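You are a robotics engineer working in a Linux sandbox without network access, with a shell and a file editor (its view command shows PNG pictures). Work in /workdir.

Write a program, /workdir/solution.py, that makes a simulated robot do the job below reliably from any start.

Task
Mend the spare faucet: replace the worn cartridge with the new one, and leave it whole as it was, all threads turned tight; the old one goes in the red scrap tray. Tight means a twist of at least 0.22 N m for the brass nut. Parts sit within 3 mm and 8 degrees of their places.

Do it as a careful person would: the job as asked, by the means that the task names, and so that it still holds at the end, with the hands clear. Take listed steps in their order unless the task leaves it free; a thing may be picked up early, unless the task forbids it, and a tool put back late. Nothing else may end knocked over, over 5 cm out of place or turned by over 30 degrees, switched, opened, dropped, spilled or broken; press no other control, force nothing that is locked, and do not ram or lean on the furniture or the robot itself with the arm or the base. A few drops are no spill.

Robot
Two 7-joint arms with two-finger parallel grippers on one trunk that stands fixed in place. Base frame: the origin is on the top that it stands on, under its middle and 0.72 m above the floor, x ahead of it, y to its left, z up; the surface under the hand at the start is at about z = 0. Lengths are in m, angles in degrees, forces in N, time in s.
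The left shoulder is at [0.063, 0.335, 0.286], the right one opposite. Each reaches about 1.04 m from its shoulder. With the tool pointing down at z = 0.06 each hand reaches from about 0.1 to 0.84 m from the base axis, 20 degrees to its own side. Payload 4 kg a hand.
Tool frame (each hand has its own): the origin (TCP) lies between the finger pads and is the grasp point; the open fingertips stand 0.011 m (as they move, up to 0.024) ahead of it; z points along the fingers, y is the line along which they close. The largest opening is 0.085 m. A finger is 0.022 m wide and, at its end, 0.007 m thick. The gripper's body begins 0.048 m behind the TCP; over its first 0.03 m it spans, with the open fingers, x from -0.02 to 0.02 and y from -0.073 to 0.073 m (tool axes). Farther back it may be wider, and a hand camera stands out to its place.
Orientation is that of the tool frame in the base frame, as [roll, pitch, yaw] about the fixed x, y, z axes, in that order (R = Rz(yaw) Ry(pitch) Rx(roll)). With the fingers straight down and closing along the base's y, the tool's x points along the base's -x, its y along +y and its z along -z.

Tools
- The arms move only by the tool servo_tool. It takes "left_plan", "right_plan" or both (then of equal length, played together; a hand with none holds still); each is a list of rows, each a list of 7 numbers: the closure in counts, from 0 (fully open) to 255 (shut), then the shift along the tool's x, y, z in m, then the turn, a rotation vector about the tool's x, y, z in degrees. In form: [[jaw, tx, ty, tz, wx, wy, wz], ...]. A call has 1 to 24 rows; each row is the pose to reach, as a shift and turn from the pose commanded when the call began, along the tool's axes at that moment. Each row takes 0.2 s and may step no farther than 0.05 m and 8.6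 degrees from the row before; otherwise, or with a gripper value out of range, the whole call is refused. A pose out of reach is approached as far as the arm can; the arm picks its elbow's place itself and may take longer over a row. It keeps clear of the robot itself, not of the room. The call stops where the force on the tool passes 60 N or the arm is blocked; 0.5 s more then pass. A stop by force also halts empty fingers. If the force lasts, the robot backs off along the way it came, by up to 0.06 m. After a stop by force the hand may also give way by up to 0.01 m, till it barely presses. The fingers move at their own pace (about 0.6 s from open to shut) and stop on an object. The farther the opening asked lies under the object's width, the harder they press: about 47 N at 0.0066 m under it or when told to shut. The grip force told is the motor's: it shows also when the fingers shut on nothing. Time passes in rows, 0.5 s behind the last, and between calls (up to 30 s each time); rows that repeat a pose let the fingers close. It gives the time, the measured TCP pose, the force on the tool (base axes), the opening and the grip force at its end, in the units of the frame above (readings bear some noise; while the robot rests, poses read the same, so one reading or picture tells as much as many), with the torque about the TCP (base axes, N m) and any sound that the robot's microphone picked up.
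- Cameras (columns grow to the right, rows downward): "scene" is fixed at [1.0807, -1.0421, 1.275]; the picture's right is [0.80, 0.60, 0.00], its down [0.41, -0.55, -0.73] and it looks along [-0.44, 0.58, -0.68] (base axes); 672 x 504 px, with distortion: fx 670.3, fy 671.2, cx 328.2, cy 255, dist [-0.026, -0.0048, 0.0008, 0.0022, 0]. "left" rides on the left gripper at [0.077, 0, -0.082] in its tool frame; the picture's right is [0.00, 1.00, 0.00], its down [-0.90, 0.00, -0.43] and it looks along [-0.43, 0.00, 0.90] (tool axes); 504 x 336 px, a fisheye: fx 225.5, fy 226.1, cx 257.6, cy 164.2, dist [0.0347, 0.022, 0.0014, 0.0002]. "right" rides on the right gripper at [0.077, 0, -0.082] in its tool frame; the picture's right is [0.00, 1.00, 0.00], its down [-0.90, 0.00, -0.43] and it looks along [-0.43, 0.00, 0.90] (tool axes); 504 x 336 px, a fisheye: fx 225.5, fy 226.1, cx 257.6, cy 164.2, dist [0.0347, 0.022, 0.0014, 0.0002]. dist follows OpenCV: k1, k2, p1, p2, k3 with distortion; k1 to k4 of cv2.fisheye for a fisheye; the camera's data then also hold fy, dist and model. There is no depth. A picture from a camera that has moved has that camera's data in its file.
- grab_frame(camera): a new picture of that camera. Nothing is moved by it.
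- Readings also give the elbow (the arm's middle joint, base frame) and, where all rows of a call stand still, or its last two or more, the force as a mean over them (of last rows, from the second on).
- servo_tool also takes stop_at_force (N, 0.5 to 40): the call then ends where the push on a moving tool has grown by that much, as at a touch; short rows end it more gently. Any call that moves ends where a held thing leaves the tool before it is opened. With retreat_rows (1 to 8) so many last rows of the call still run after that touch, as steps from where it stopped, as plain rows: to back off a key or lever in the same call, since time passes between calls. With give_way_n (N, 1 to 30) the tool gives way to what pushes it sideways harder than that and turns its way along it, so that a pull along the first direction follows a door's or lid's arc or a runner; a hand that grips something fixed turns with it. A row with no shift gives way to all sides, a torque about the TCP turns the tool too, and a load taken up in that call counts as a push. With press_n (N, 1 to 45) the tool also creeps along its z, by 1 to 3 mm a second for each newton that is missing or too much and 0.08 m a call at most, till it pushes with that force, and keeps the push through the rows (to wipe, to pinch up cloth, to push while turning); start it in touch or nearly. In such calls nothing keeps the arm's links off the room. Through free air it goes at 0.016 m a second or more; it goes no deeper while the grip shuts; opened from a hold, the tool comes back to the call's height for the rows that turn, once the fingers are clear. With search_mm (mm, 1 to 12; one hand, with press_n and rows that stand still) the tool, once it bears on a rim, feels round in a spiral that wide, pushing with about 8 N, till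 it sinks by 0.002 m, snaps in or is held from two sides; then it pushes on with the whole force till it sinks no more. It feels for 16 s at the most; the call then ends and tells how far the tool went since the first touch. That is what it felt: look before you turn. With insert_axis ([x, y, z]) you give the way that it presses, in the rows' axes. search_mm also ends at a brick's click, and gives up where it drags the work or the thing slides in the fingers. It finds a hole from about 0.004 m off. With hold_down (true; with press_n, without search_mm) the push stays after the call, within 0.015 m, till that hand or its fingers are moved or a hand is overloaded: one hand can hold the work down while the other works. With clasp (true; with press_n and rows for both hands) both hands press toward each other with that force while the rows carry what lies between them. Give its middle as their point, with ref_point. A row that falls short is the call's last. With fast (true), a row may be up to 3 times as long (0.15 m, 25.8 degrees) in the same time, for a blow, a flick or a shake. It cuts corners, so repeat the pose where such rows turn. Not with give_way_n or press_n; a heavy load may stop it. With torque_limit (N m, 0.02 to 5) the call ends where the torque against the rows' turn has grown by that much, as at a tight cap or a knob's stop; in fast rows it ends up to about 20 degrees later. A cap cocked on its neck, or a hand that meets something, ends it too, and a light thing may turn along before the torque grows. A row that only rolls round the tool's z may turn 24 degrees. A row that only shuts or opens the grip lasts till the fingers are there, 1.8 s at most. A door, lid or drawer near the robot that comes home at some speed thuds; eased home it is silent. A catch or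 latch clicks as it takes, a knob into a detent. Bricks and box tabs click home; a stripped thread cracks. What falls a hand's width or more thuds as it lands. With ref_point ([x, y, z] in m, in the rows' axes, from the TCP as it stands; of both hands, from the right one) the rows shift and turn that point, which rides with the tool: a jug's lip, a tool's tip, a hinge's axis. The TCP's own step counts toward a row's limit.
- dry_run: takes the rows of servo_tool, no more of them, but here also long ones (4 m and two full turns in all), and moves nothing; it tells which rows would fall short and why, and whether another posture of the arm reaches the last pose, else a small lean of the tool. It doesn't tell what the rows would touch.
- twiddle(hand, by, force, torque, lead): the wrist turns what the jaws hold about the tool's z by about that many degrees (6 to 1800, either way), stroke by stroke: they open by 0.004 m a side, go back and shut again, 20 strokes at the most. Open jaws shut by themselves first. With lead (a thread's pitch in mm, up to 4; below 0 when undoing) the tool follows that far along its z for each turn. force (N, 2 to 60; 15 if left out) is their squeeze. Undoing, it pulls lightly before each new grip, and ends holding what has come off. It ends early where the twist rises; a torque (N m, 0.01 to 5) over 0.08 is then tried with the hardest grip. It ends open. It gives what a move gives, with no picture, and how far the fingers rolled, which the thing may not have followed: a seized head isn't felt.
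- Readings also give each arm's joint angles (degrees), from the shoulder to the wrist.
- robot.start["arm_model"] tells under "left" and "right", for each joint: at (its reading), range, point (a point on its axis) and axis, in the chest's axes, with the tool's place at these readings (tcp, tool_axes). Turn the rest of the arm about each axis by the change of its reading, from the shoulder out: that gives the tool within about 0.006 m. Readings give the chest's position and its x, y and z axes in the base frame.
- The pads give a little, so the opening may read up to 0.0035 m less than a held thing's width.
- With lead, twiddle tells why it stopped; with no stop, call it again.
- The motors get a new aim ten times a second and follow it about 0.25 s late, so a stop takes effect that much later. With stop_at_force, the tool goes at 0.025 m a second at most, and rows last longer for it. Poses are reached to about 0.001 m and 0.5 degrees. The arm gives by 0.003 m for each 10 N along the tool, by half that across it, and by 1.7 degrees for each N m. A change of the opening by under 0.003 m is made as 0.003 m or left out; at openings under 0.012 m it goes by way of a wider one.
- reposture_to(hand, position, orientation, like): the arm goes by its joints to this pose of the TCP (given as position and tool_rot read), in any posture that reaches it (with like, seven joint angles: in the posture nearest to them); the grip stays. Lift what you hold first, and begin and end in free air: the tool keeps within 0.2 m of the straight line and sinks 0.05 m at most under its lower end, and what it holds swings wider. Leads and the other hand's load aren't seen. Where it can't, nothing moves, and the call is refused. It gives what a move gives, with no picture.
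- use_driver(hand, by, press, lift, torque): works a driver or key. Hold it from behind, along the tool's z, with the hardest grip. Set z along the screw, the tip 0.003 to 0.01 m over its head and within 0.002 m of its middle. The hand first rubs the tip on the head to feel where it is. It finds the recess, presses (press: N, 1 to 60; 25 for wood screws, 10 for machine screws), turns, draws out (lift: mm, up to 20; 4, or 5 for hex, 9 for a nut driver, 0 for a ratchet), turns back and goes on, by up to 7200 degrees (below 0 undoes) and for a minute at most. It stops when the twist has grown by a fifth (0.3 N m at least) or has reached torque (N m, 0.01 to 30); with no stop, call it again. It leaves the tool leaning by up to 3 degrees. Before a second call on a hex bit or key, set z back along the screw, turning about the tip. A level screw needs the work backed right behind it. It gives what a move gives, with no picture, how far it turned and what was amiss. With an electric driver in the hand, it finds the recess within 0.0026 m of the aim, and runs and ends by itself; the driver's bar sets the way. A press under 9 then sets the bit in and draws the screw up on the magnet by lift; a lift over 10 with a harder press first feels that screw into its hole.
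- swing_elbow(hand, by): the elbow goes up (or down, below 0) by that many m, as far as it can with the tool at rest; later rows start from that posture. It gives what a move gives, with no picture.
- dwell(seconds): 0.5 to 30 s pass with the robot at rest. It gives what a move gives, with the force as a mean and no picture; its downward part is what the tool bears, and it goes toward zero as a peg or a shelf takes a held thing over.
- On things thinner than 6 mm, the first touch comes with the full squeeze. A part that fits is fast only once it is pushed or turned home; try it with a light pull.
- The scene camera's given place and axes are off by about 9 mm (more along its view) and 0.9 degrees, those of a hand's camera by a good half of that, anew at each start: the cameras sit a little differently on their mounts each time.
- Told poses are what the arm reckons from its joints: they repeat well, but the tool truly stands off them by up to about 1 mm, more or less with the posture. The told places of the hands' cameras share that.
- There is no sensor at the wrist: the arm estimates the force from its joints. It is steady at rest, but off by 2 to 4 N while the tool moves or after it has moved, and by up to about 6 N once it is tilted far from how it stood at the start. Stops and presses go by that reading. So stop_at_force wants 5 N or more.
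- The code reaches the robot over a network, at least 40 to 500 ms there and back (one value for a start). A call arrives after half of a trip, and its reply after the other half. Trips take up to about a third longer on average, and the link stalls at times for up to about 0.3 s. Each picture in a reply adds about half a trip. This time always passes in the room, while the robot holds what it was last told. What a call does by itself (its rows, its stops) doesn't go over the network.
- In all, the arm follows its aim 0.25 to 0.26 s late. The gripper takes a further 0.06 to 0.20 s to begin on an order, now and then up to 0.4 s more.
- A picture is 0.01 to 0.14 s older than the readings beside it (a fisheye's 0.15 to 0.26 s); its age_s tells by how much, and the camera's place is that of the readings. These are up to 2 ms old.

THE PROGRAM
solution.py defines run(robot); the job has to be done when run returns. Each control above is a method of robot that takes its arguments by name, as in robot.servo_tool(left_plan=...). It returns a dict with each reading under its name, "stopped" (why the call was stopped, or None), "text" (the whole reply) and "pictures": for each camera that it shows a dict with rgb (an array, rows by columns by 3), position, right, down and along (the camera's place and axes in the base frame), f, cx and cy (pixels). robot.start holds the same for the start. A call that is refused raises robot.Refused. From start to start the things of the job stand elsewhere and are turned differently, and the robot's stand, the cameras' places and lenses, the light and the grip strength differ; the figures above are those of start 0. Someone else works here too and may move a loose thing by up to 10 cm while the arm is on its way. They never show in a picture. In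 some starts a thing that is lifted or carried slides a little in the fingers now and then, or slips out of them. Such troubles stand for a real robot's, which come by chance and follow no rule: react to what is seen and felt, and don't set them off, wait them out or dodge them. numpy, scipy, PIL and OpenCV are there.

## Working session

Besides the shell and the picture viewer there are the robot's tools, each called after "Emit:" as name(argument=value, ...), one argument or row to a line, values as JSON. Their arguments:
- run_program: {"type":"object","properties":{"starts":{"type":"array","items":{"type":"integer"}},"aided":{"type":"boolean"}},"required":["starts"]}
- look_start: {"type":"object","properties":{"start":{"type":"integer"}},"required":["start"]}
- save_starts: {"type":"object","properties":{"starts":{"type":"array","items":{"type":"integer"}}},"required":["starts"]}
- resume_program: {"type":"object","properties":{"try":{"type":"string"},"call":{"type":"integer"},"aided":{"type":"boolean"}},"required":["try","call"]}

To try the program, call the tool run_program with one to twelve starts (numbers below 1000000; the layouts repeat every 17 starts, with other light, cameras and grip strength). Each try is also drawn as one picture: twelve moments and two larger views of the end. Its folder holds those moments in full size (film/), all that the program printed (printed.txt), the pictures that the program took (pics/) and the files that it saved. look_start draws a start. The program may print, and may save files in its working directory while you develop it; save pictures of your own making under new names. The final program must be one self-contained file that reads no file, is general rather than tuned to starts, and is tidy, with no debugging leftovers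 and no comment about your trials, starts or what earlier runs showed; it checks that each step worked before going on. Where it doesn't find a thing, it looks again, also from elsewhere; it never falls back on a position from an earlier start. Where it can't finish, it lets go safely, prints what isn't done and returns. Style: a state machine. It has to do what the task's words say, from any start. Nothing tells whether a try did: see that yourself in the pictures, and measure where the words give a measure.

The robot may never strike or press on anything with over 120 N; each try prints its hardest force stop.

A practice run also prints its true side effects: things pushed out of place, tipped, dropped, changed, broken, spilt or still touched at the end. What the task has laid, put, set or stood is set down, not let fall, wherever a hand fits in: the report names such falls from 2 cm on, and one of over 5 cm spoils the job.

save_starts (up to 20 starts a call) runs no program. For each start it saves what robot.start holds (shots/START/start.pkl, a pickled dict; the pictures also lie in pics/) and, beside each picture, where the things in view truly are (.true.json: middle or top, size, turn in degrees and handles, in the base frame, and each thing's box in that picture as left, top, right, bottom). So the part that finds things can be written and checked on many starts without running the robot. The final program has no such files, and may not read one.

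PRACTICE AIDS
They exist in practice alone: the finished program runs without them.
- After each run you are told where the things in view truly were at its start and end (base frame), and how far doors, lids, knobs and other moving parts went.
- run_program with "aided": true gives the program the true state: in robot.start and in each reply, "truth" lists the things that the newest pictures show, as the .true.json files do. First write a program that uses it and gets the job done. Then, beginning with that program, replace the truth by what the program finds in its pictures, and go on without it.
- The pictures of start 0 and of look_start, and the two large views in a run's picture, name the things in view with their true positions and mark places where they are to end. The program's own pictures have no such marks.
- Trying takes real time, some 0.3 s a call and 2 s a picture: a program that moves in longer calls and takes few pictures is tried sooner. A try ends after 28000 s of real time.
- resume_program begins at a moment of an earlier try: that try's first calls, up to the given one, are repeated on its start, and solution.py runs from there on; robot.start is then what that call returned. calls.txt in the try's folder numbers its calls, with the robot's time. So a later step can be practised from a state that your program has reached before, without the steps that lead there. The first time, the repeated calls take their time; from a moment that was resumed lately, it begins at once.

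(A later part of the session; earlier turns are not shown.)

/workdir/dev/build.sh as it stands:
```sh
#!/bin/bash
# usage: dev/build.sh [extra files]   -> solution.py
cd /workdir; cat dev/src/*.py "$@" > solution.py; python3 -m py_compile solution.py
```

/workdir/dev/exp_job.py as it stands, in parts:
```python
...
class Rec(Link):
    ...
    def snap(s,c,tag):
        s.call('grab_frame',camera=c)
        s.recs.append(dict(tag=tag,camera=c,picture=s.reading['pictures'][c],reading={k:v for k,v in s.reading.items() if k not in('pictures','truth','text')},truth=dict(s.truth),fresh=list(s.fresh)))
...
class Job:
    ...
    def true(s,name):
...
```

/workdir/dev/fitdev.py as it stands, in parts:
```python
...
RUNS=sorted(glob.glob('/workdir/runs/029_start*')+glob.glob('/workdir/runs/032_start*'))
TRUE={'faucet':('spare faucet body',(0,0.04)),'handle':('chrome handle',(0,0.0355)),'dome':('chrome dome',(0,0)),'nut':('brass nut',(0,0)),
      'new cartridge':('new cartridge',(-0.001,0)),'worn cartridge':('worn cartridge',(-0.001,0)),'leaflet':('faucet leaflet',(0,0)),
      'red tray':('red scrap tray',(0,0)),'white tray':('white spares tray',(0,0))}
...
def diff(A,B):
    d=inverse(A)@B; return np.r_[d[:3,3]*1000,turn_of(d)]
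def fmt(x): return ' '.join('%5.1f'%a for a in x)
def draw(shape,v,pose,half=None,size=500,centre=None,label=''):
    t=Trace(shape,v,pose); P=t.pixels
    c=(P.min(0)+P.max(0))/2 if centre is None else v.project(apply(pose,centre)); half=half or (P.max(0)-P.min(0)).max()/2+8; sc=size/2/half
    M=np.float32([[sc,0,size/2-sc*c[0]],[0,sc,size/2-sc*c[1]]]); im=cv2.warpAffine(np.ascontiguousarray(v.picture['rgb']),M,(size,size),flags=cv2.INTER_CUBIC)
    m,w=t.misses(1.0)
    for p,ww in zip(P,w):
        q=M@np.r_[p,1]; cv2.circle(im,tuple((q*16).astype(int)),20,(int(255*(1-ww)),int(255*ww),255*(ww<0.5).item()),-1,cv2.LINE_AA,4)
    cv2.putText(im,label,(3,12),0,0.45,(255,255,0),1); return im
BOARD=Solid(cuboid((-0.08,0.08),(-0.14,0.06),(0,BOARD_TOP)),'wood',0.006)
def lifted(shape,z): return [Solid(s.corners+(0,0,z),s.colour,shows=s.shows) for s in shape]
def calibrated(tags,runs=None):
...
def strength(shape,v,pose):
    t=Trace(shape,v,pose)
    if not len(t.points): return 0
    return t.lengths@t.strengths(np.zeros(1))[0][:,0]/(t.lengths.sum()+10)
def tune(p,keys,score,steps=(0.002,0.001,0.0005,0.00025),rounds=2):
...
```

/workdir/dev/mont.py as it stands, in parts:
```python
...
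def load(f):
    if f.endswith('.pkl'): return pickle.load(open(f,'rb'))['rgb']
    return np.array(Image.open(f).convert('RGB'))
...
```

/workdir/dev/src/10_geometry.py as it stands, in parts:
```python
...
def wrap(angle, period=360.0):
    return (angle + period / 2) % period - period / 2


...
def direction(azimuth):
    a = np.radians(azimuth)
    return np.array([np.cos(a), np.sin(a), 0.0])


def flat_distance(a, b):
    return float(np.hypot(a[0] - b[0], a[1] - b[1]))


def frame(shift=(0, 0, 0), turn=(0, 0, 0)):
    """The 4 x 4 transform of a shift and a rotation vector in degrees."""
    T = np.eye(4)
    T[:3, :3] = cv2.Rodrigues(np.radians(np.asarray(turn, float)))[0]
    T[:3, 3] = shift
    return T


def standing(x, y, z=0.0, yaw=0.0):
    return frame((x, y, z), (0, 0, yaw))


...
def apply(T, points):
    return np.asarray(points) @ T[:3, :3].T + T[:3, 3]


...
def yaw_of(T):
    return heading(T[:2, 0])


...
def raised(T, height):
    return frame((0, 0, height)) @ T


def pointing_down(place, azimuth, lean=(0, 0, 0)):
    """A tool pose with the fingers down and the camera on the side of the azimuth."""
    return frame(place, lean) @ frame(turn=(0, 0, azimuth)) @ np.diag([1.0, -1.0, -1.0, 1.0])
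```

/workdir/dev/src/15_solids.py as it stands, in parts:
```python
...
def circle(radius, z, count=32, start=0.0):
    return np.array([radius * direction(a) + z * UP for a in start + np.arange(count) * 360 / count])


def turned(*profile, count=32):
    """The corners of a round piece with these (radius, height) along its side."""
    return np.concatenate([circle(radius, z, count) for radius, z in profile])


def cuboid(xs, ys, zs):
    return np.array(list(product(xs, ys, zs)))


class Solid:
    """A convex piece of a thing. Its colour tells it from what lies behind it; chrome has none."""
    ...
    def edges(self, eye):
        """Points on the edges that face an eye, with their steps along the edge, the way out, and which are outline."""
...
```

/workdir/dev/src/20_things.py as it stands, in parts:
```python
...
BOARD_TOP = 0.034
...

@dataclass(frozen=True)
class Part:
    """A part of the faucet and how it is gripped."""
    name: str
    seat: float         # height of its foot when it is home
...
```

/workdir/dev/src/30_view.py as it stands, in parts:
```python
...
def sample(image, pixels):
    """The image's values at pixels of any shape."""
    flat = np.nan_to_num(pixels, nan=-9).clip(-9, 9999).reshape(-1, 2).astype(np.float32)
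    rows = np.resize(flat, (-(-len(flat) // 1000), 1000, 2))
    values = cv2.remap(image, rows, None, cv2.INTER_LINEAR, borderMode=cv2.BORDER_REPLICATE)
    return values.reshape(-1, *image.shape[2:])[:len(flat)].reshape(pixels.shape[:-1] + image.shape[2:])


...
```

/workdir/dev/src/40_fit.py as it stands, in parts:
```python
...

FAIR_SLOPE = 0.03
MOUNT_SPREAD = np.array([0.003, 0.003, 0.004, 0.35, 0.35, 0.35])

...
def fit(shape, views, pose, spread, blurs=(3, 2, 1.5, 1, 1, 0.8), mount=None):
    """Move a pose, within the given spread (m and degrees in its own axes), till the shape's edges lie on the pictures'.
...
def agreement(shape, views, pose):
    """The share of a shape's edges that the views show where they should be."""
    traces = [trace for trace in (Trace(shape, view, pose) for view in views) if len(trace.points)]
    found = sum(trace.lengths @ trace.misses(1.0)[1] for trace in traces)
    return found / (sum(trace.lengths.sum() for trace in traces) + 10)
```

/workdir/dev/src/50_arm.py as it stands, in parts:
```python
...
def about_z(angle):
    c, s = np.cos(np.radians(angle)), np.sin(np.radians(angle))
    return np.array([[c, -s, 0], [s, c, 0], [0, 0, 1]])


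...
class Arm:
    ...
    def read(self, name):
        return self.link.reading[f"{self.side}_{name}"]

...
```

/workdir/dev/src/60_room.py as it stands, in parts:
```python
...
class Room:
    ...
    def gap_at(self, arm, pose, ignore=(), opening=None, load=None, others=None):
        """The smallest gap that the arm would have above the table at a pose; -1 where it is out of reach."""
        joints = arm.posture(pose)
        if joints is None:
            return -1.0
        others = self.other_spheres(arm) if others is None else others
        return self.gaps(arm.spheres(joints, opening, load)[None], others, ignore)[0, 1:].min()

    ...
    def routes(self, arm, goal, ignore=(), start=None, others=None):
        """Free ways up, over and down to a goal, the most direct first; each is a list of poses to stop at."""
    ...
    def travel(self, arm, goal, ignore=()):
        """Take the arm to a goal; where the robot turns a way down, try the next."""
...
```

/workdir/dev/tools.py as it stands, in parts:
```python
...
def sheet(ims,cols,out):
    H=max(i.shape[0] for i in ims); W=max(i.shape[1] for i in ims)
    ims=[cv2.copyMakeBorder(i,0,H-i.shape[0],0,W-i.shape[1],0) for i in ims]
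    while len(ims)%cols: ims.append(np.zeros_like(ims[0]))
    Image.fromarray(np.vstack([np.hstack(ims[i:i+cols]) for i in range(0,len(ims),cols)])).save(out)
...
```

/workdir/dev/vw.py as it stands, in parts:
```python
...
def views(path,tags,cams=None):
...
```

View /tmp/a.png

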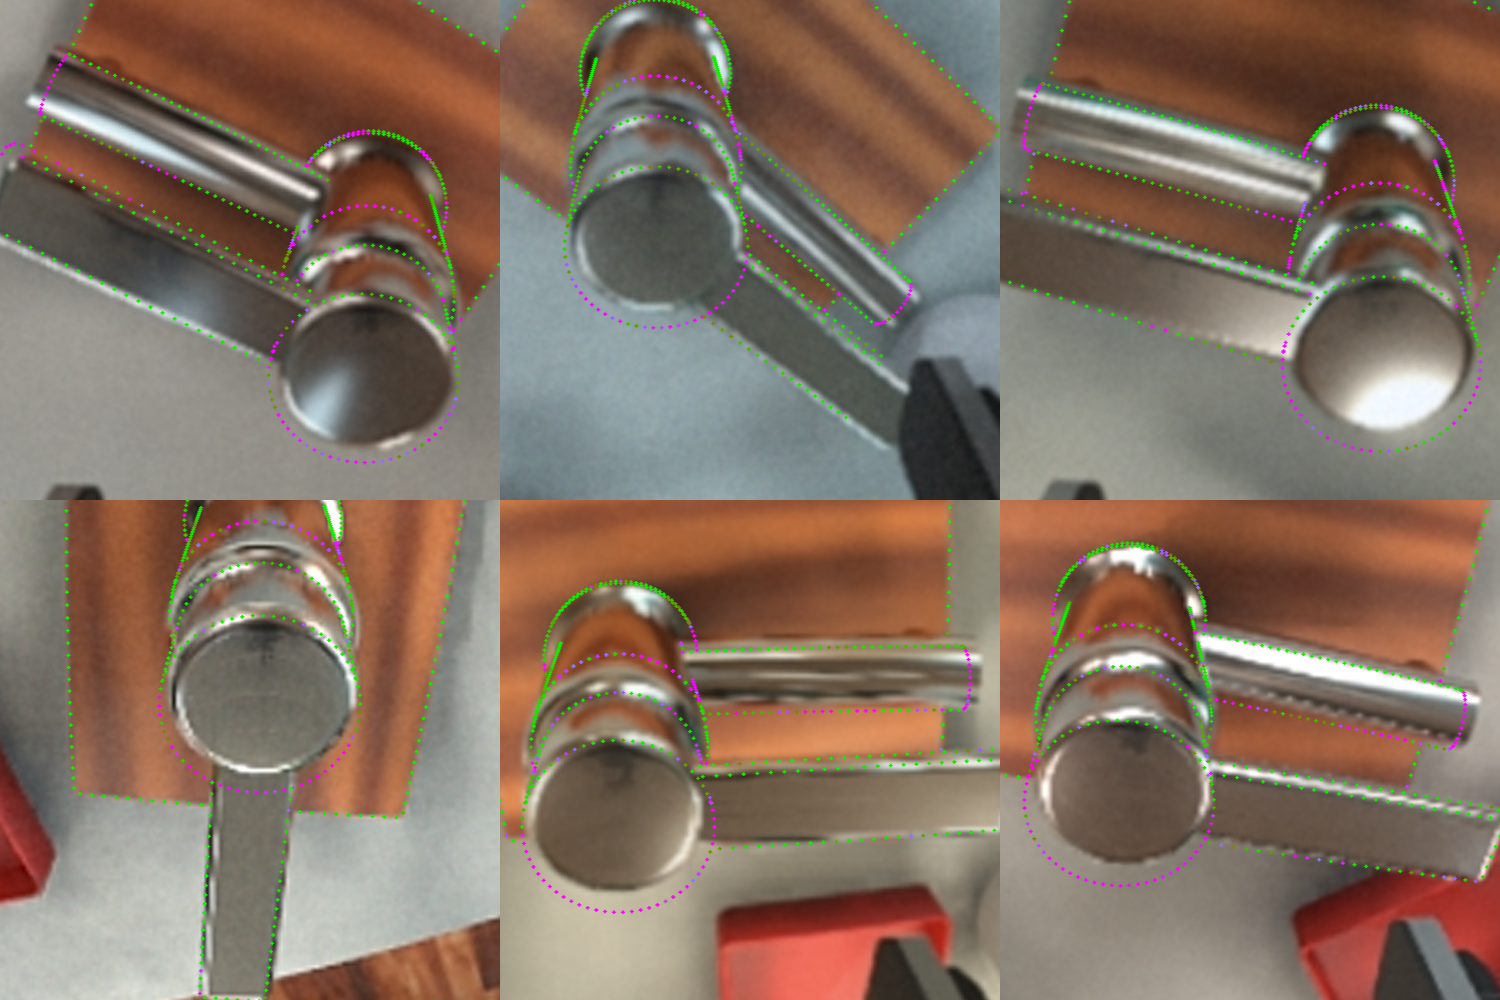

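```bash
cd /workdir && sed -i 's|rows = np.resize(flat, (-(-len(flat) // 1000), 1000, 2))|rows = np.resize(flat, (len(flat) // 500 + 1, 500, 2))|' dev/src/30_view.py && python3 /tmp/t2.py; grep -n "set_jaws\|grab" runs/032_start138/calls.txt | head -3; sed -n 1,3p runs/032_start138/calls.txt; cat runs/032_start138/printed.txt | head -30
```

```text
0.423 {'hr': 0.0185, 'hz': 0.03, 'lw': 0.0077, 'lw1': 0.0075, 'l0': 0.0255, 'l1': 0.0353, 'lt': 0.0073, 'll': 0.088}
0.402 {'sa': 10, 'sr': 0.0115, 'sz': 0.0715, 'sl': 0.1255}
2:2 12.1 s grab_frame
4:4 17.5 s grab_frame
6:6 22.9 s grab_frame
1 12.1 s reposture_to
2 12.1 s grab_frame
3 17.4 s reposture_to
worker right
hold a 60 tilt 54 gap 0.021 touch 0.0493 -> 0.0489 F [-2. 10. 39.]
pull handle 24:0.0/-25 26:18.9/-3 pop 
   SLID handle before set [ 0.4 -0.4  6. ] w 0.042 t 144.9 True
pull dome 6:4.4/-1 8:13.7/0 None 
unscrew 9 0.0/-14 0.0/-10 0.0/-14 4.1/-2
pull worn cartridge 20:11.9/-15 22:24.8/-13 None 
   SLID worn cartridge lifted [-1.3  0.5  5.9] w 0.0241 t 346.8 True
   SLID worn cartridge before set [-0.8  0.7  5.6] w 0.0235 t 362.6 True
  set worn cartridge dz 0.0053
  skip look new cartridge 60
fit new cartridge lean 0 az 30 touch 29.5 14.2/12 0.2/26 0.1/34
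screw 8 touch 4.9 0.8 az 119 M [-0.59, -0.47, 0.01]
fit dome lean 0 az 90 touch 1.6 1.3/15 -0.4/24snap -2.8/34
fit handle lean 0 az -110 touch 10.6 0.7/15 0.6/26
handle press 0.2073 -> 0.2061 snap
DONE t 632.0
```

View /tmp/a.png

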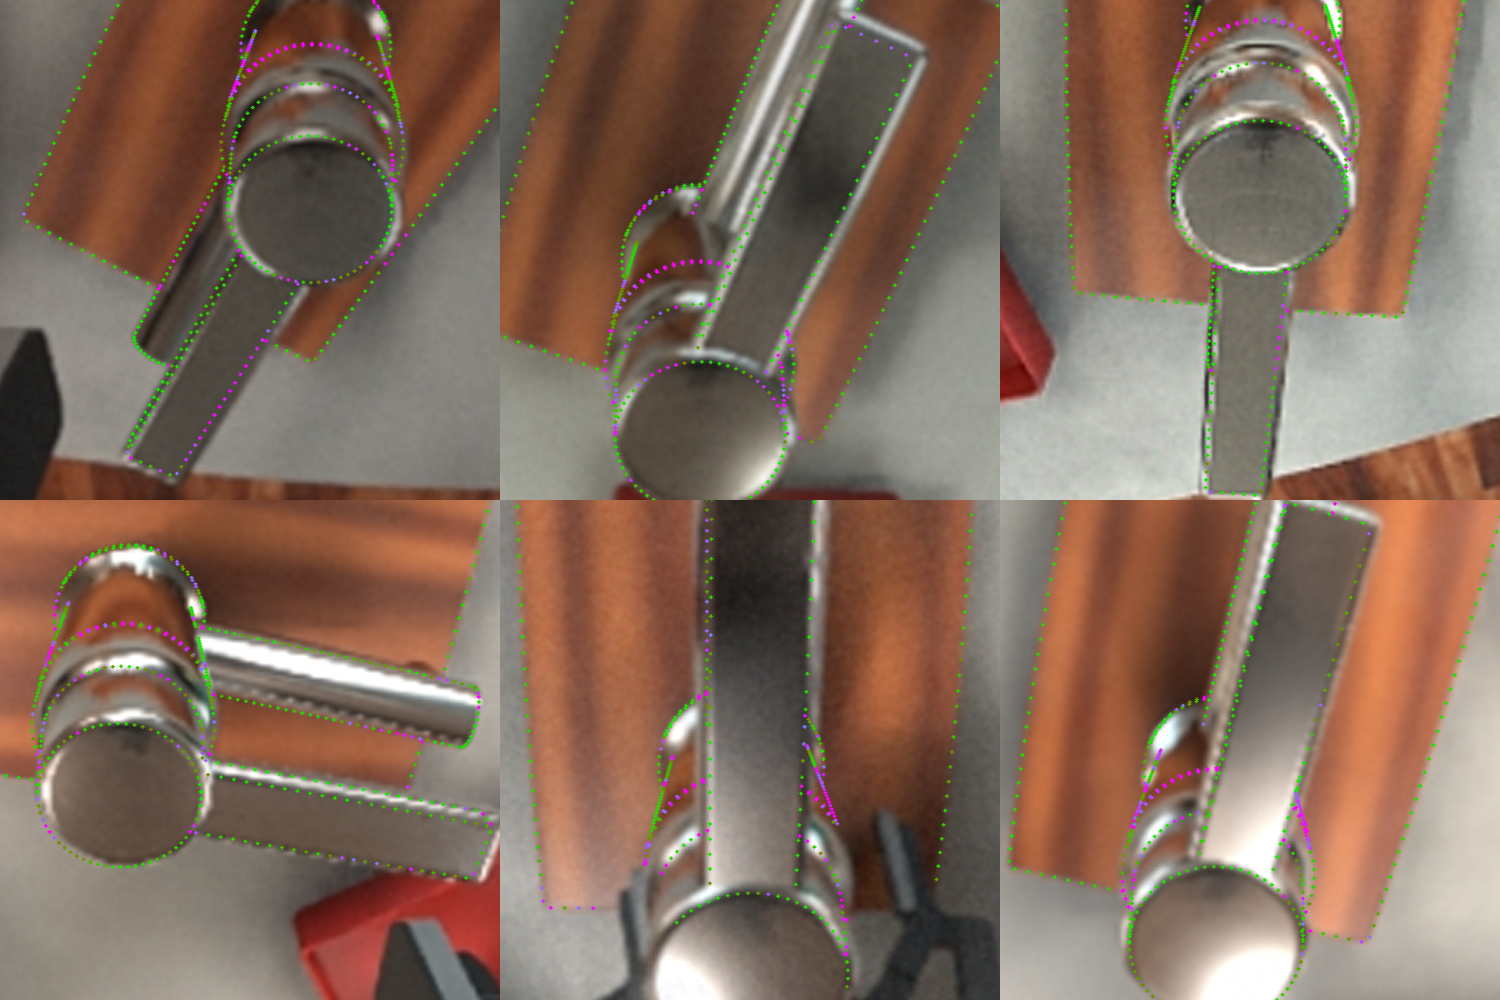

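```bash
cd /workdir && grep grab_frame runs/032_start138/calls.txt | sed -n '28p'; grep grab_frame runs/032_start142/calls.txt | sed -n '28p'; python3 - <<'E'
import pickle
for s in (138,142,143,145):
    R=pickle.load(open(f'/workdir/runs/032_start{s}/recs.pkl','rb'))
    r=[r for r in R if r['tag']=='parked worn cartridge'][0]
    print(s,r['camera'],R.index(r),{k:(v.get('centre',v.get('top'))[:2],v['yaw']) for k,v in r['truth'].items()})
E
cat > dev/exp_side.py <<'E'

def run(robot):
    s=Job(robot); s.mounted=set()
    try:
        s.w=s.arms[1]; s.h=s.arms[0]; w=s.w
        s.link.snap('scene','survey'); s.link.snap('right','survey'); s.link.snap('left','survey')
        for n in('faucet','handle','dome','nut','new cartridge','leaflet','red tray','white tray'): s.things[n]=s.true(n)
        for name in('handle','dome','nut','new cartridge'):
            P=s.things[name]; done=[]
            for lean,d in ((-40,0.135),(-25,0.14),(-10,0.14)):
              got=0
              for az in range(0,360,20):
                T=pointing_down((0,0,0),az,lean*direction(az+90)*-1)
                cam=T@np.array([0.077,0,-0.082,1]); along=T[:3,:3]@np.array([-0.43,0,0.9]); along=Rotation.from_rotvec(T[:3,1]*np.radians(25)).apply(along)
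                T=frame(P[:3,3]+(0,0,0.02)-along*d-cam[:3])@T
                T=raised(T,max(0,0.03-T[2,3]))
                if any(abs(wrap(az-a))<70 for a,l in done if l==lean) or s.room.gap_at(w,T)<0.008 or next(s.room.routes(w,T),None) is None: continue
                s.room.travel(w,T); s.link.snap(w.side,'side '+name); done.append((az,lean)); got+=1
                if got==2: break
            print(name,done)
    except Trouble as t: print('TROUBLE',t)
    finally: pickle.dump(s.link.recs,open('recs.pkl','wb'))
E
dev/build.sh dev/exp_job.py dev/exp_side.py
```

```text
188 370.5 s grab_frame
184 394.5 s grab_frame
138 right 27 {'spare faucet body': ([0.208, -0.157], -86.0), 'new cartridge': ([0.171, 0.217], -104.0), 'chrome dome': ([0.47, -0.22], -160.0), 'chrome handle': ([0.369, -0.234], -18.0), 'fct scrap': ([0.136, 0.059], -85.0), 'faucet leaflet': ([0.494, 0.084], -105.0), 'red scrap tray': ([0.136, 0.059], -85.0), 'white spares tray': ([0.171, 0.218], -104.0), 'brass nut': ([0.431, -0.319], -128.0), 'worn cartridge': ([0.138, 0.058], -31.0)}
142 right 27 {'spare faucet body': ([0.227, -0.126], -137.0), 'new cartridge': ([0.189, 0.321], -78.0), 'chrome dome': ([0.329, -0.29], -171.0), 'chrome handle': ([0.404, -0.167], 157.0), 'fct scrap': ([0.155, 0.144], -36.0), 'faucet leaflet': ([0.547, -0.01], -76.0), 'red scrap tray': ([0.155, 0.144], -36.0), 'white spares tray': ([0.189, 0.322], -78.0), 'brass nut': ([0.439, -0.28], -172.0), 'worn cartridge': ([0.155, 0.145], -36.0)}
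143 left 27 {'spare faucet body': ([0.335, 0.1], 167.0), 'new cartridge': ([0.752, 0.124], 159.0), 'chrome dome': ([0.451, 0.25], -160.0), 'chrome handle': ([0.156, 0.105], -172.0), 'fct scrap': ([0.552, 0.144], -32.0), 'faucet leaflet': ([0.552, -0.198], 176.0), 'red scrap tray': ([0.552, 0.144], -32.0), 'pine drawer box': ([0.27, -0.77], 180.0), 'white spares tray': ([0.753, 0.123], 159.0), 'brass nut': ([0.12, -0.091], 176.0), 'worn cartridge': ([0.553, 0.146], 27.0)}
145 right 27 {'spare faucet body': ([0.266, -0.198], -67.0), 'new cartridge': ([0.186, 0.199], -120.0), 'chrome dome': ([0.481, -0.341], -55.0), 'chrome handle': ([0.389, -0.336], -3.0), 'fct scrap': ([0.186, 0.023], -161.0), 'faucet leaflet': ([0.565, -0.052], -96.0), 'red scrap tray': ([0.186, 0.023], -161.0), 'white spares tray': ([0.187, 0.2], -120.0), 'brass nut': ([0.441, -0.441], -115.0), 'worn cartridge': ([0.185, 0.024], -162.0)}
```

```bash
cd /workdir && sed -i 's/((-40,0.135),(-25,0.14),(-10,0.14))/((-50,0.15),(-30,0.15))/; s/np.radians(25)/np.radians(0)/' dev/exp_side.py && dev/build.sh dev/exp_job.py dev/exp_side.py
```

```text
(no output)
```

Emit:
resume_program(
  try="032_start138",
  call=188,
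  aided=true,
)

```text
start 138: the program ran to its end; ended at 503 s after 56 calls; force stops 0; side effects: none; picture: runs/033_start138/film.png
truly, at the start (base frame, m): spare faucet body middle [0.208, -0.155, 0.066], turned -86.0 degrees; new cartridge middle [0.171, 0.217, 0.045], turned -104.0 degrees; chrome dome middle [0.248, -0.153, 0.143], turned -86.0 degrees; chrome handle middle [0.212, -0.155, 0.173], turned -86.0 degrees; fct scrap top [0.136, 0.059, 0.004], turned -85.0 degrees; faucet leaflet middle [0.494, 0.084, 0.133], turned -105.0 degrees
truly, at the end (base frame, m): spare faucet body middle [0.208, -0.157, 0.066], turned -86.0 degrees; new cartridge middle [0.171, 0.217, 0.045], turned -104.0 degrees; brass nut middle [0.431, -0.319, 0.011], turned -128.0 degrees; chrome dome middle [0.47, -0.22, 0.011], turned -160.0 degrees; chrome handle middle [0.317, -0.314, 0.017], turned -19.0 degrees; worn cartridge middle [0.138, 0.058, 0.045], turned -31.0 degrees; fct scrap top [0.136, 0.059, 0.004], turned -85.0 degrees; white spares tray middle [0.171, 0.218, 0.006], turned -104.0 degrees; red scrap tray middle [0.136, 0.059, 0.018], turned -85.0 degrees; faucet leaflet middle [0.494, 0.084, 0.133], turned -105.0 degrees
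handle [(260, -50), (340, -50), (260, -30)]
dome [(240, -50), (320, -50), (180, -30), (260, -30)]
nut [(40, -50), (240, -50), (0, -30), (80, -30)]
new cartridge [(0, -50), (0, -30), (220, -30)]
```

```bash
cd /workdir && python3 - <<'E'
import sys; sys.path.insert(0,'/workdir/dev')
from tools import *
R=pickle.load(open('runs/033_start138/recs.pkl','rb'))
ims=[]
for i,r in enumerate(R):
    print(i,r['tag'],r['reading']['time_s'],r['truth']['chrome handle']['centre'],np.round(r['reading']['right_position'],3))
    if r['tag'].startswith('side'):
        im=r['picture']['rgb'][95:245,150:370]; ims.append(cv2.resize(im,None,fx=1.75,fy=1.75,interpolation=cv2.INTER_CUBIC))
sheet(ims,4,'/tmp/a.png')
E
```

```text
0 survey 370.5 [0.369, -0.234, 0.017] [0.136 0.059 0.144]
1 survey 370.5 [0.369, -0.234, 0.017] [0.136 0.059 0.144]
2 survey 370.5 [0.369, -0.234, 0.017] [0.136 0.059 0.144]
3 side handle 381.1 [0.369, -0.234, 0.017] [ 0.374 -0.232  0.063]
4 side handle 388.4 [0.329, -0.294, 0.017] [ 0.411 -0.211  0.064]
5 side handle 396.3 [0.317, -0.314, 0.017] [ 0.377 -0.216  0.072]
6 side dome 404.3 [0.317, -0.314, 0.017] [ 0.454 -0.248  0.063]
7 side dome 412.5 [0.317, -0.314, 0.017] [ 0.494 -0.241  0.063]
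8 side dome 429.6 [0.317, -0.314, 0.017] [ 0.454 -0.22   0.072]
9 side dome 448.9 [0.317, -0.314, 0.017] [ 0.468 -0.236  0.072]
10 side nut 457.8 [0.317, -0.314, 0.017] [ 0.456 -0.298  0.063]
11 side nut 466.3 [0.317, -0.314, 0.017] [ 0.414 -0.347  0.064]
12 side nut 474.1 [0.317, -0.314, 0.017] [ 0.446 -0.319  0.072]
13 side nut 476.6 [0.317, -0.314, 0.017] [ 0.434 -0.304  0.072]
14 side new cartridge 487.6 [0.317, -0.314, 0.017] [0.203 0.218 0.066]
15 side new cartridge 489.4 [0.317, -0.314, 0.017] [0.187 0.218 0.076]
16 side new cartridge 502.5 [0.317, -0.314, 0.017] [0.159 0.208 0.076]
```

View /tmp/a.png

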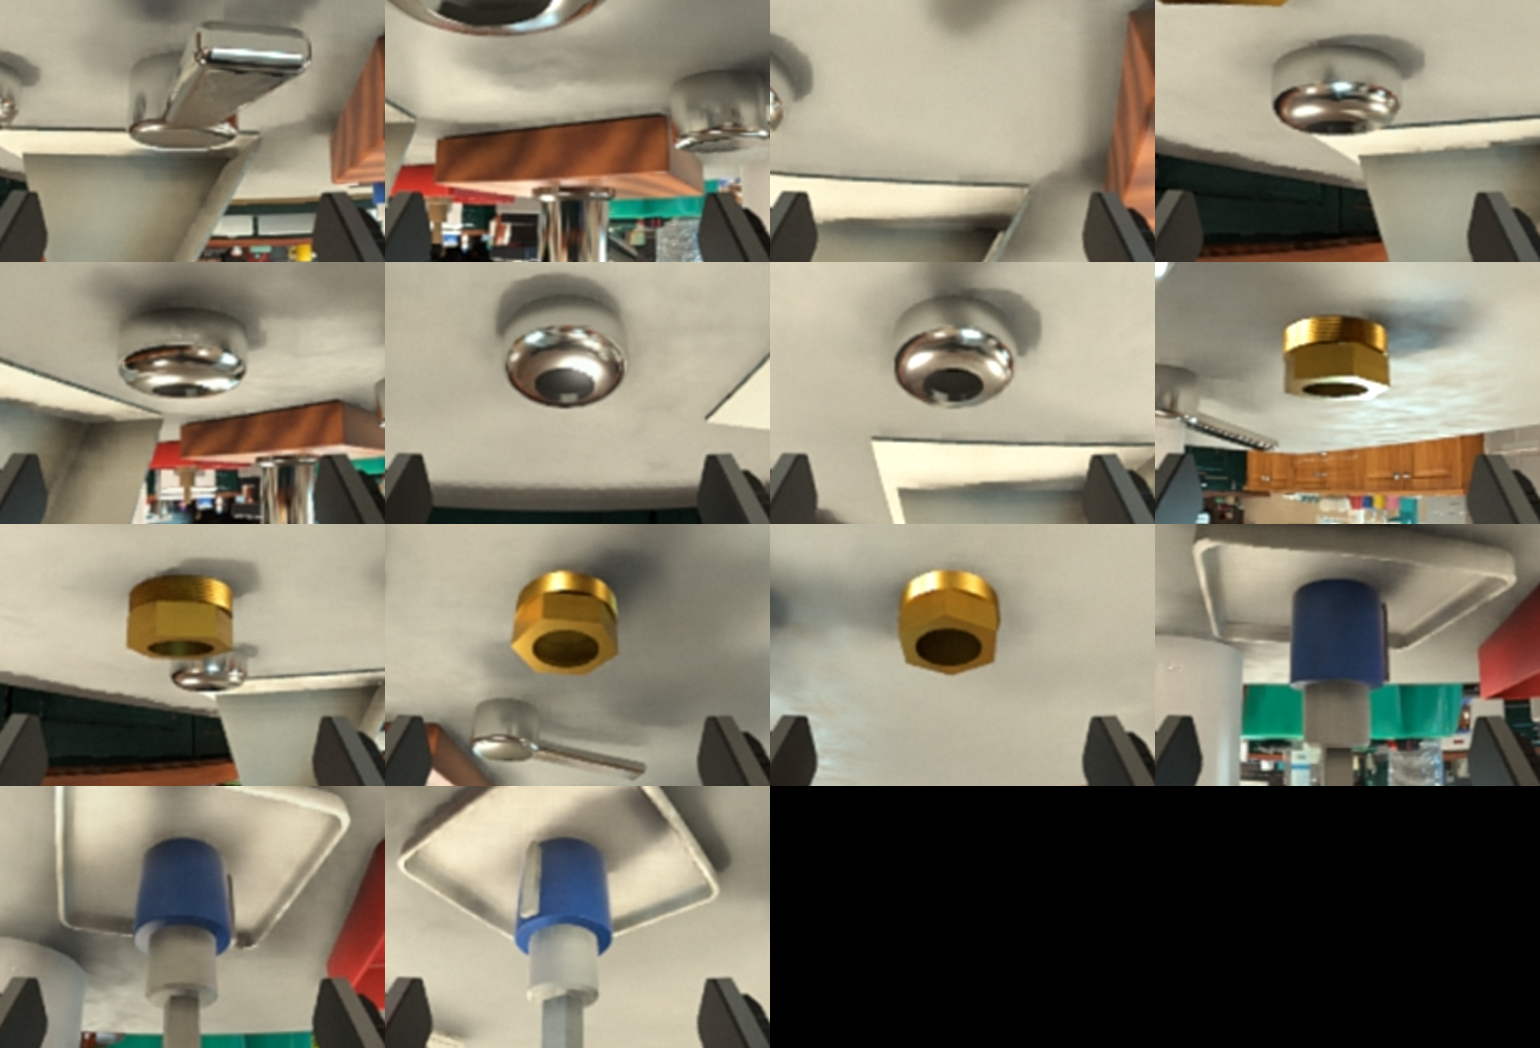

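```bash
cd /workdir && cat > /tmp/t3.py <<'E'
import sys; sys.path.insert(0,'/workdir/dev')
from fitdev import *
import src_all; src_all.FAIR_SLOPE=0.1
V=calibrated(('side',),['/workdir/runs/033_start138'])+calibrated(('parked','pre new','study new'),RUNS[::2])
def sel(name,tags): 
    out=[v for v in V if v.tag in [t+' '+name for t in tags] and TRUE[name][0] in v.rec['fresh']]
    for v in out: v.P=true(v,name)
    return out
def nut(p): return [Solid(turned((p['r'],0),(p['r'],p['z']))),Solid(turned((p['h'],p['z']),(p['h'],p['t']),count=6)@about_z(30)),Solid(turned((p['i'],p['t']),(p['i'],p['t']+0.0001)))]
def dome(p): return [Solid(turned((0.025,0),(0.025,p['z1']),(p['r2'],p['z2']),(p['r3'],p['z3']))),Solid(turned((p['i'],p['z3']),(p['i'],p['z3']+0.0001)))]
def cart(p): return [Solid(turned((p['r'],0),(p['r'],p['z']))),Solid(turned((p['n'],p['z']),(p['n'],p['nz']))),Solid(cuboid((-p['s'],p['s']),(-p['s'],p['s']),(p['nz'],p['t']))),Solid(cuboid((0.016,p['k']),(-p['kw'],p['kw']),(p['k0'],p['k1'])))]
def handle(p): return [Solid(turned((0.021,0),(0.021,p['z1']),(p['hr'],p['hz']))),Solid(np.r_[cuboid((-p['lw'],p['lw']),(0,),(p['l0']-p['lt'],p['l0'])),cuboid((-p['lw'],p['lw']),(-p['ll'],),(p['l1']-p['lt'],p['l1']))])]
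ims=[]
for name,mk,p,W in (('nut',nut,dict(r=0.02,z=0.01,h=0.0205,t=0.022,i=0.013),sel('nut',('side','parked'))),
    ('dome',dome,dict(z1=0.014,r2=0.022,z2=0.02,r3=0.014,z3=0.0225,i=0.011),sel('dome',('side','parked'))),
    ('new cartridge',cart,dict(r=0.0175,z=0.04,n=0.012,nz=0.061,s=0.005,t=0.082,k=0.0195,kw=0.0025,k0=0.004,k1=0.036),sel('new cartridge',('side','pre','study'))),
    ('handle',handle,dict(z1=0.026,hr=0.0185,hz=0.03,lw=0.009,l0=0.026,l1=0.035,lt=0.008,ll=0.091),sel('handle',('side','parked'))[:1]+sel('handle',('parked',)))):
    for it in range(2):
        S=mk(p)
        for v in W: v.P=fit(S,[v],v.P,(0.001,0.001,0,0,0,1),(1.5,1,0.8))
        def sc(p):
            S=mk(p); return np.mean([strength(S,v,v.P)*(2 if v.tag.startswith('side') else 1) for v in W])
        p=tune(p,list(p),sc,(0.001,0.0005),1)
    S=mk(p); print(name,[fmt(diff(true(v,name),v.P)[[0,1,5]]) for v in W])
    ims+=[draw(S,v,v.P,size=380) for v in (W[0],W[1],W[2],W[-1])]
sheet(ims,4,'/tmp/a.png')
E
python3 /tmp/t3.py
```

```text
0.702 {'r': 0.0205, 'z': 0.01, 'h': 0.0205, 't': 0.0225, 'i': 0.013}
0.713 {'r': 0.0205, 'z': 0.01, 'h': 0.0205, 't': 0.0225, 'i': 0.013}
nut ['  5.3  -2.5  -1.2', ' -3.1  -0.7   0.9', '  1.2  -2.8   0.4', '  1.8  -0.6   0.8', ' -0.7  -2.1  -0.6', '  0.4   0.1   0.5', '  1.1  -1.7   1.0', '  1.8  -0.0   0.5', '  0.0  -0.4   1.6']
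0.644 {'z1': 0.0155, 'r2': 0.022, 'z2': 0.02, 'r3': 0.015, 'z3': 0.0235, 'i': 0.0115}
0.655 {'z1': 0.0155, 'r2': 0.022, 'z2': 0.02, 'r3': 0.015, 'z3': 0.0235, 'i': 0.0115}
dome [' -1.2  -1.0  -0.5', '  1.7  -3.2  -1.9', '  0.7   0.1   0.2', '  0.6  -0.3   0.3', '  1.4   0.9   0.2', ' -1.3   0.5   0.2', '  1.2  -0.4   0.1', '  1.6  -0.2  -0.3', ' -0.6   0.4  -0.1']
0.478 {'r': 0.0175, 'z': 0.0385, 'n': 0.012, 'nz': 0.059, 's': 0.005, 't': 0.084, 'k': 0.0195, 'kw': 0.003, 'k0': 0.003, 'k1': 0.0325}
0.485 {'r': 0.0175, 'z': 0.0385, 'n': 0.012, 'nz': 0.059, 's': 0.005, 't': 0.084, 'k': 0.0195, 'kw': 0.003, 'k0': 0.001, 'k1': 0.0325}
new cartridge ['  0.3  -2.6   4.7', ' -0.7   0.4   2.3', ' -1.1   1.3  -2.2', ' -1.5   0.3   0.9', ' -0.5   0.2  -0.4', ' -0.5  -0.4  -0.2', '  0.0  -0.4  -0.9', '  0.7   0.1  -1.6', ' -0.4   0.5   2.2', ' -0.5   1.0  -2.3', ' -0.7   1.5  -0.2', ' -0.9  -0.1  -0.1', ' -0.6   0.3  -0.3', ' -0.4   0.2   1.1']
0.472 {'z1': 0.026, 'hr': 0.0185, 'hz': 0.03, 'lw': 0.009, 'l0': 0.028, 'l1': 0.035, 'lt': 0.006, 'll': 0.0905}
0.476 {'z1': 0.0255, 'hr': 0.0185, 'hz': 0.03, 'lw': 0.009, 'l0': 0.027, 'l1': 0.035, 'lt': 0.006, 'll': 0.0905}
handle [' -1.1  -0.9   0.4', ' -0.7   0.0  -0.1', ' -0.4  -1.1  -0.3', ' -0.3   0.3  -0.3', '  0.9   0.3  -0.4', '  0.5   1.0   0.3']
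```

View /tmp/a.png

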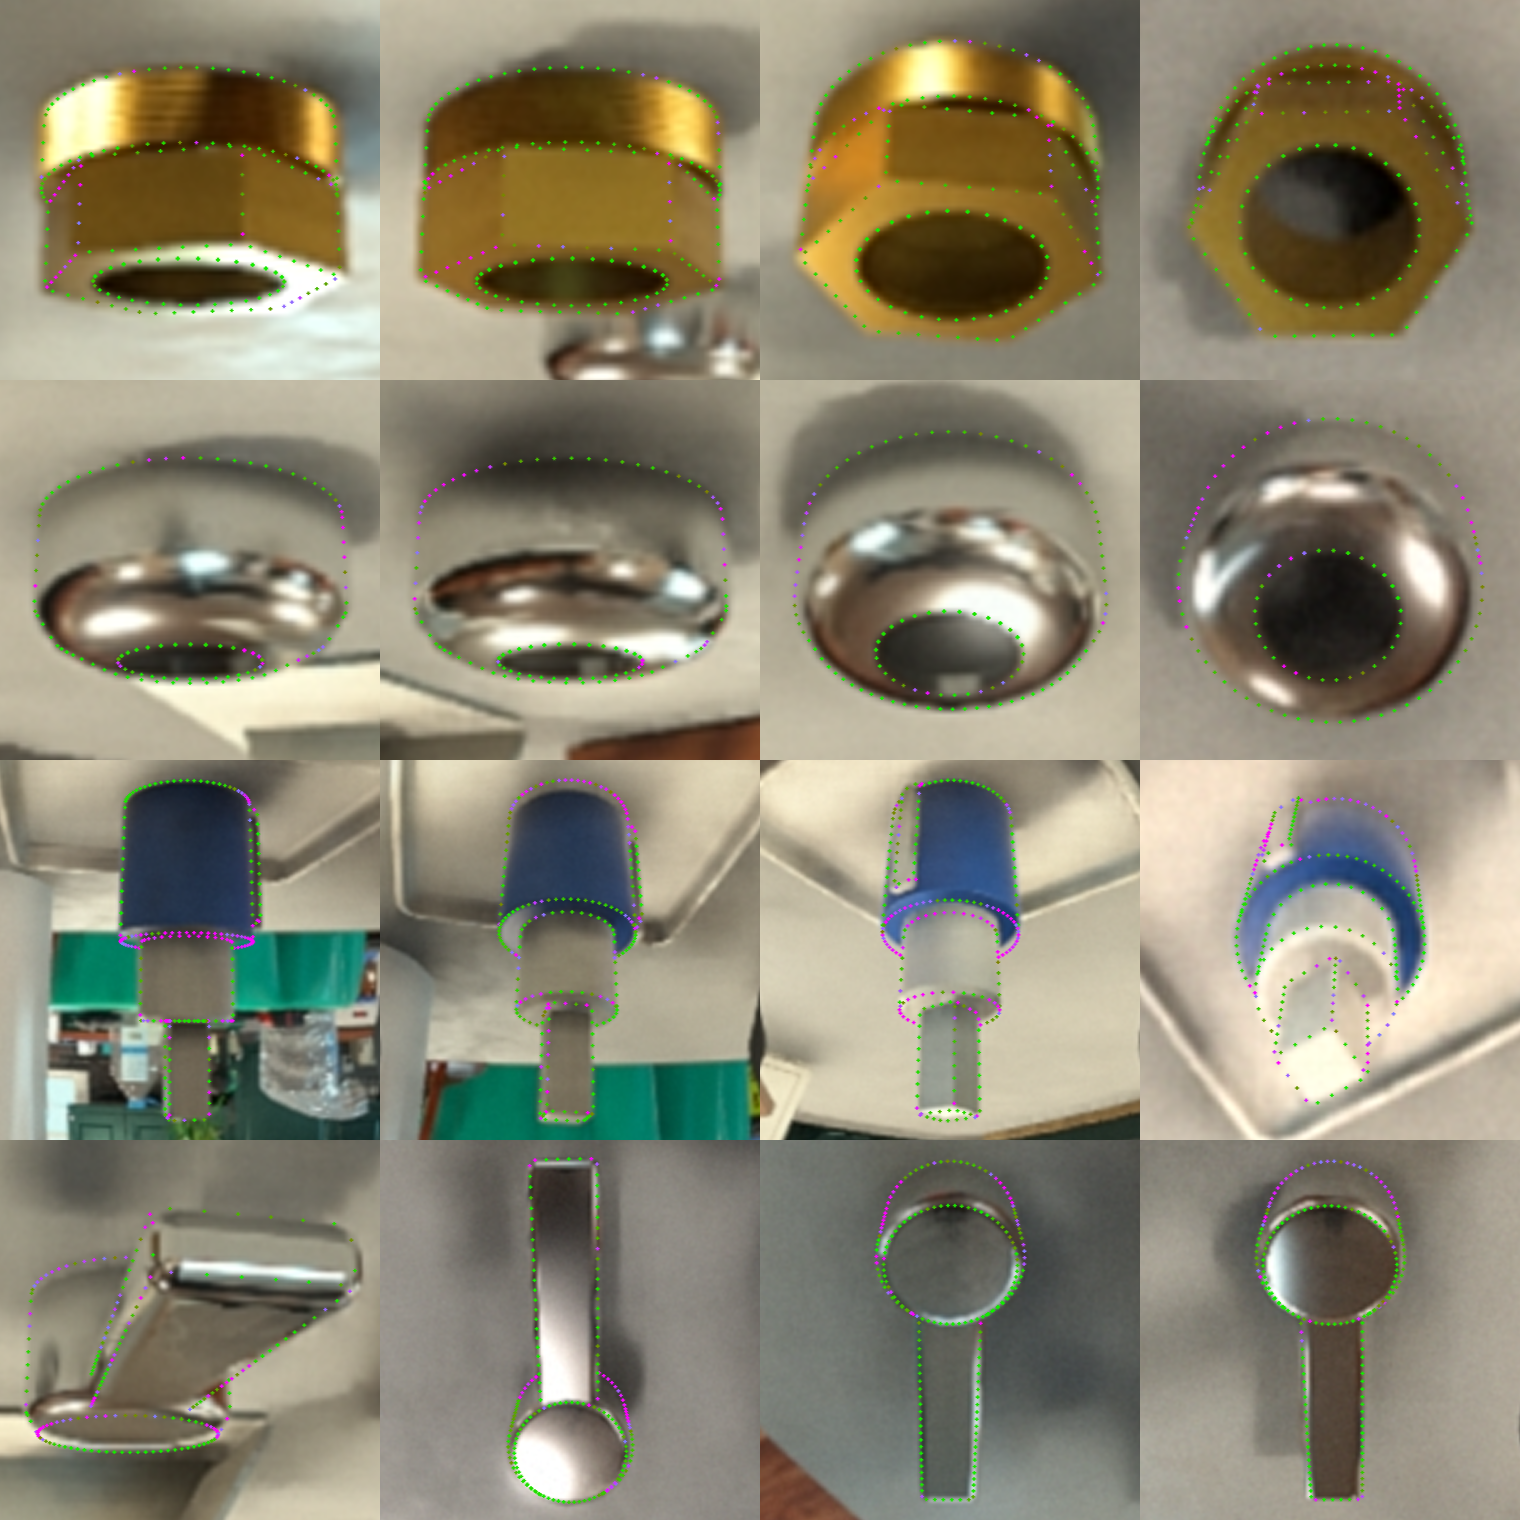

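```bash
cd /workdir && python3 - <<'E'
s=open('dev/src/20_things.py').read()
s=s.replace('''

@dataclass(frozen=True)
class Part:''','''

def hole(radius, z):
    return Solid(turned((radius, z), (radius, z + 0.0001)))


def cartridge(colour):
    return [Solid(turned((0.0175, 0), (0.0175, 0.038)), colour), Solid(turned((0.012, 0.038), (0.012, 0.059))),
            Solid(cuboid((-0.005, 0.005), (-0.005, 0.005), (0.059, 0.082))),
            Solid(cuboid((0.016, 0.0195), (-0.003, 0.003), (0.002, 0.032)))]


# Upright chrome mirrors the table, so such walls hide what is behind them but show no edges.
SHAPES = {
    "faucet": [Solid(cuboid((-0.08, 0.08), (-0.14, 0.06), (0, BOARD_TOP)), "wood", 0.006),
               Solid(turned((0.0305, BOARD_TOP), (0.0305, 0.039))),
               Solid(turned((0.0255, BOARD_TOP), (0.0255, 0.132)), shows=False),
               Solid(apply(frame((0, 0, 0.0715), (80, 0, 0)), turned((0.0115, 0), (0.0115, 0.1275), count=16)))],
    "handle": [Solid(turned((0.021, 0), (0.021, 0.0255)), shows=False), Solid(turned((0.0185, 0.0299), (0.0185, 0.03))),
               Solid(np.r_[cuboid((-0.009, 0.009), (-0.018,), (0.0225, 0.0285)),
                           cuboid((-0.009, 0.009), (-0.0905,), (0.029, 0.035))])],
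    "dome": [Solid(turned((0.025, 0), (0.025, 0.015)), shows=False),
             Solid(turned((0.0238, 0.017), (0.022, 0.0198), (0.015, 0.0225))), hole(0.0115, 0.0225)],
    "nut": [Solid(turned((0.0203, 0), (0.0203, 0.01)), "brass"),
            Solid(np.r_[circle(0.0205, 0.01, 6, 30), circle(0.0205, 0.022, 6, 30)], "brass"), hole(0.013, 0.022)],
    "new cartridge": cartridge("blue"),
    "worn cartridge": cartridge(None),
    "red tray": [Solid(cuboid((-0.075, 0.075), (-0.06, 0.06), (0, 0.035)), "red", 0.006)],
}


@dataclass(frozen=True)
class Part:''')
open('dev/src/20_things.py','w').write(s)
s=open('dev/src/40_fit.py').read()
s=s.replace("FAIR_SLOPE = 0.03","FAIR_SLOPE = 0.05").replace("np.array([0.003, 0.003, 0.004, 0.35, 0.35, 0.35])","np.array([0.004, 0.004, 0.007, 0.4, 0.4, 0.4])")
open('dev/src/40_fit.py','w').write(s)
E
cat > /tmp/t4.py <<'E'
import sys; sys.path.insert(0,'/workdir/dev')
from fitdev import *
whole=SHAPES['faucet']+lifted(SHAPES['dome'],0.132)+lifted(SHAPES['handle'],0.156)
for run in RUNS:
    V=views(run+'/recs.pkl',('study faucet',))[:4]
    F=true(V[0],'faucet'); M=np.eye(4); M2=np.eye(4)
    P=fit([BOARD],V,F,(0.01,0.01,0,0,0,5),(8,6,4,3,2,1.5,1,1,0.8,0.8),M)
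    P2=fit(whole,V,P,(0.01,0.01,0,0,0,5),(8,6,4,3,2,1.5,1,1,0.8,0.8),M2)
    A=V[0].told; # effect at tool points
    tool=frame((0.077,0,-0.082)); 
    eff=[fmt((apply(M2,p)-apply(M,p))*1000) for p in((0,0.03,0.13),(0,-0.04,0.28))]
    print(run[-3:],fmt(diff(P,P2)[[0,1,5]]),'| dM',fmt(diff(M,M2)),'| eff',*eff,'agree',['%.2f'%agreement(whole,[v],P2) for v in V],'flip %.2f'%agreement(whole,V,P2@standing(0,-0.08,0,180)))
    pickle.dump(M2,open('/tmp/mount_%s.pkl'%run[-3:],'wb'))
for run in RUNS[1::2]:
    V=calibrated(('prehold','pre handle','pre dome','pre nut','pre worn','fit'),[run]); out=[]
    for v in V:
        F=true(v,'faucet')
        if flat_distance(F[:3,3],v.tool[:3,3])>0.02: continue
        P=fit(SHAPES['faucet'],[v],F,(0.003,0.003,0,0,0,2)); out.append(np.r_[P[:2,3]*1000,yaw_of(P),agreement(SHAPES['faucet'],[v],P)*10])
    out=np.array(out); out[:,:3]-=out[-1,:3]
    print(run[-3:],' | '.join(' '.join('%.1f'%a for a in o) for o in out))
E
python3 /tmp/t4.py
```

```text
119   0.3   0.0   0.1 | dM  -2.0  -1.2  -0.1  -0.2   0.4  -0.2 | eff  -0.9  -0.9  -0.2  -0.1  -0.4   0.0 agree ['0.79', '0.80', '0.79', '0.79'] flip 0.48
120   0.2   0.1  -0.1 | dM   0.6  -0.8  -0.6  -0.1  -0.1   0.1 | eff   0.2  -0.5  -0.7   0.1  -0.2  -0.5 agree ['0.80', '0.76', '0.79', '0.79'] flip 0.47
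123   0.0  -0.3  -0.2 | dM   0.1   0.4  -0.1   0.1  -0.1   0.3 | eff  -0.3   0.2  -0.0  -0.1  -0.1  -0.1 agree ['0.78', '0.77', '0.76', '0.81'] flip 0.46
136  -0.0  -0.0   0.1 | dM  -0.3  -0.2  -0.0  -0.0   0.1  -0.1 | eff  -0.1  -0.1  -0.0  -0.0  -0.1  -0.0 agree ['0.82', '0.81', '0.83', '0.83'] flip 0.51
138   0.4   0.0  -0.0 | dM   0.1   0.4  -0.2   0.1   0.0   0.0 | eff   0.1   0.2  -0.1   0.1   0.1  -0.2 agree ['0.81', '0.78', '0.81', '0.80'] flip 0.48
139   0.2   0.1  -0.0 | dM  -2.6   0.3  -0.3   0.0   0.4   0.0 | eff  -1.6   0.2  -0.3  -0.4   0.0  -0.4 agree ['0.83', '0.79', '0.81', '0.81'] flip 0.48
141   0.2  -0.0  -0.2 | dM   0.6   0.1  -0.3   0.0  -0.1  -0.0 | eff   0.5  -0.0  -0.3   0.2  -0.1  -0.3 agree ['0.78', '0.81', '0.77', '0.77'] flip 0.48
142   0.3   0.1  -0.1 | dM  -0.6   0.5  -0.2   0.1   0.1   0.1 | eff  -0.4   0.3  -0.1  -0.2   0.0  -0.2 agree ['0.80', '0.82', '0.78', '0.76'] flip 0.47
143   0.3  -0.0  -0.4 | dM   0.6   0.4  -0.1   0.1  -0.1   0.1 | eff   0.3   0.2  -0.1   0.0  -0.1  -0.2 agree ['0.79', '0.77', '0.81', '0.77'] flip 0.45
144  -0.2  -0.4  -0.5 | dM  -0.1   0.3  -0.8  -0.0  -0.1   0.4 | eff  -0.4   0.3  -0.8  -0.2   0.4  -0.8 agree ['0.80', '0.83', '0.79', '0.82'] flip 0.46
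145   0.1  -0.1  -0.2 | dM  -0.4   0.7  -0.6   0.1   0.0   0.2 | eff  -0.3   0.5  -0.5  -0.0   0.1  -0.7 agree ['0.80', '0.80', '0.80', '0.79'] flip 0.47
120 0.0 3.2 -0.2 7.3 | -0.4 2.5 0.1 7.2 | 1.3 2.1 -0.4 7.5 | -0.4 1.3 -0.1 8.0 | 1.4 -0.0 -0.6 7.6 | 0.5 0.0 -0.1 7.5 | 0.6 0.1 -0.2 7.8 | 0.2 -0.5 -0.4 7.5 | 0.6 0.6 -0.0 8.0 | 1.0 1.0 -0.2 7.6 | 0.7 1.2 -0.2 7.7 | -0.4 -0.2 -0.1 7.1 | 0.0 0.0 0.0 7.2
136 -2.4 0.7 0.7 7.4 | -2.2 1.2 0.6 7.1 | 0.0 0.0 0.0 7.5
139 -1.9 0.5 0.6 7.3 | -1.8 -0.1 0.2 6.6 | 0.0 0.0 0.0 7.3
142 -0.8 1.3 -0.5 6.7 | -0.9 1.8 -0.2 6.3 | -1.0 0.1 -0.7 7.5 | -1.0 0.6 -0.5 8.1 | -0.6 -0.5 -0.7 7.6 | -0.7 -0.6 -0.2 7.9 | -0.6 -0.4 -0.1 8.0 | -0.6 -0.1 -0.6 7.7 | -0.1 -0.4 -0.5 7.9 | 0.1 -0.8 -0.6 7.7 | -0.2 -0.5 -0.5 7.9 | 0.2 -0.2 -0.2 6.0 | 0.0 0.0 0.0 7.3
144 -0.6 -1.0 0.2 6.8 | 0.0 0.0 0.0 6.6
```

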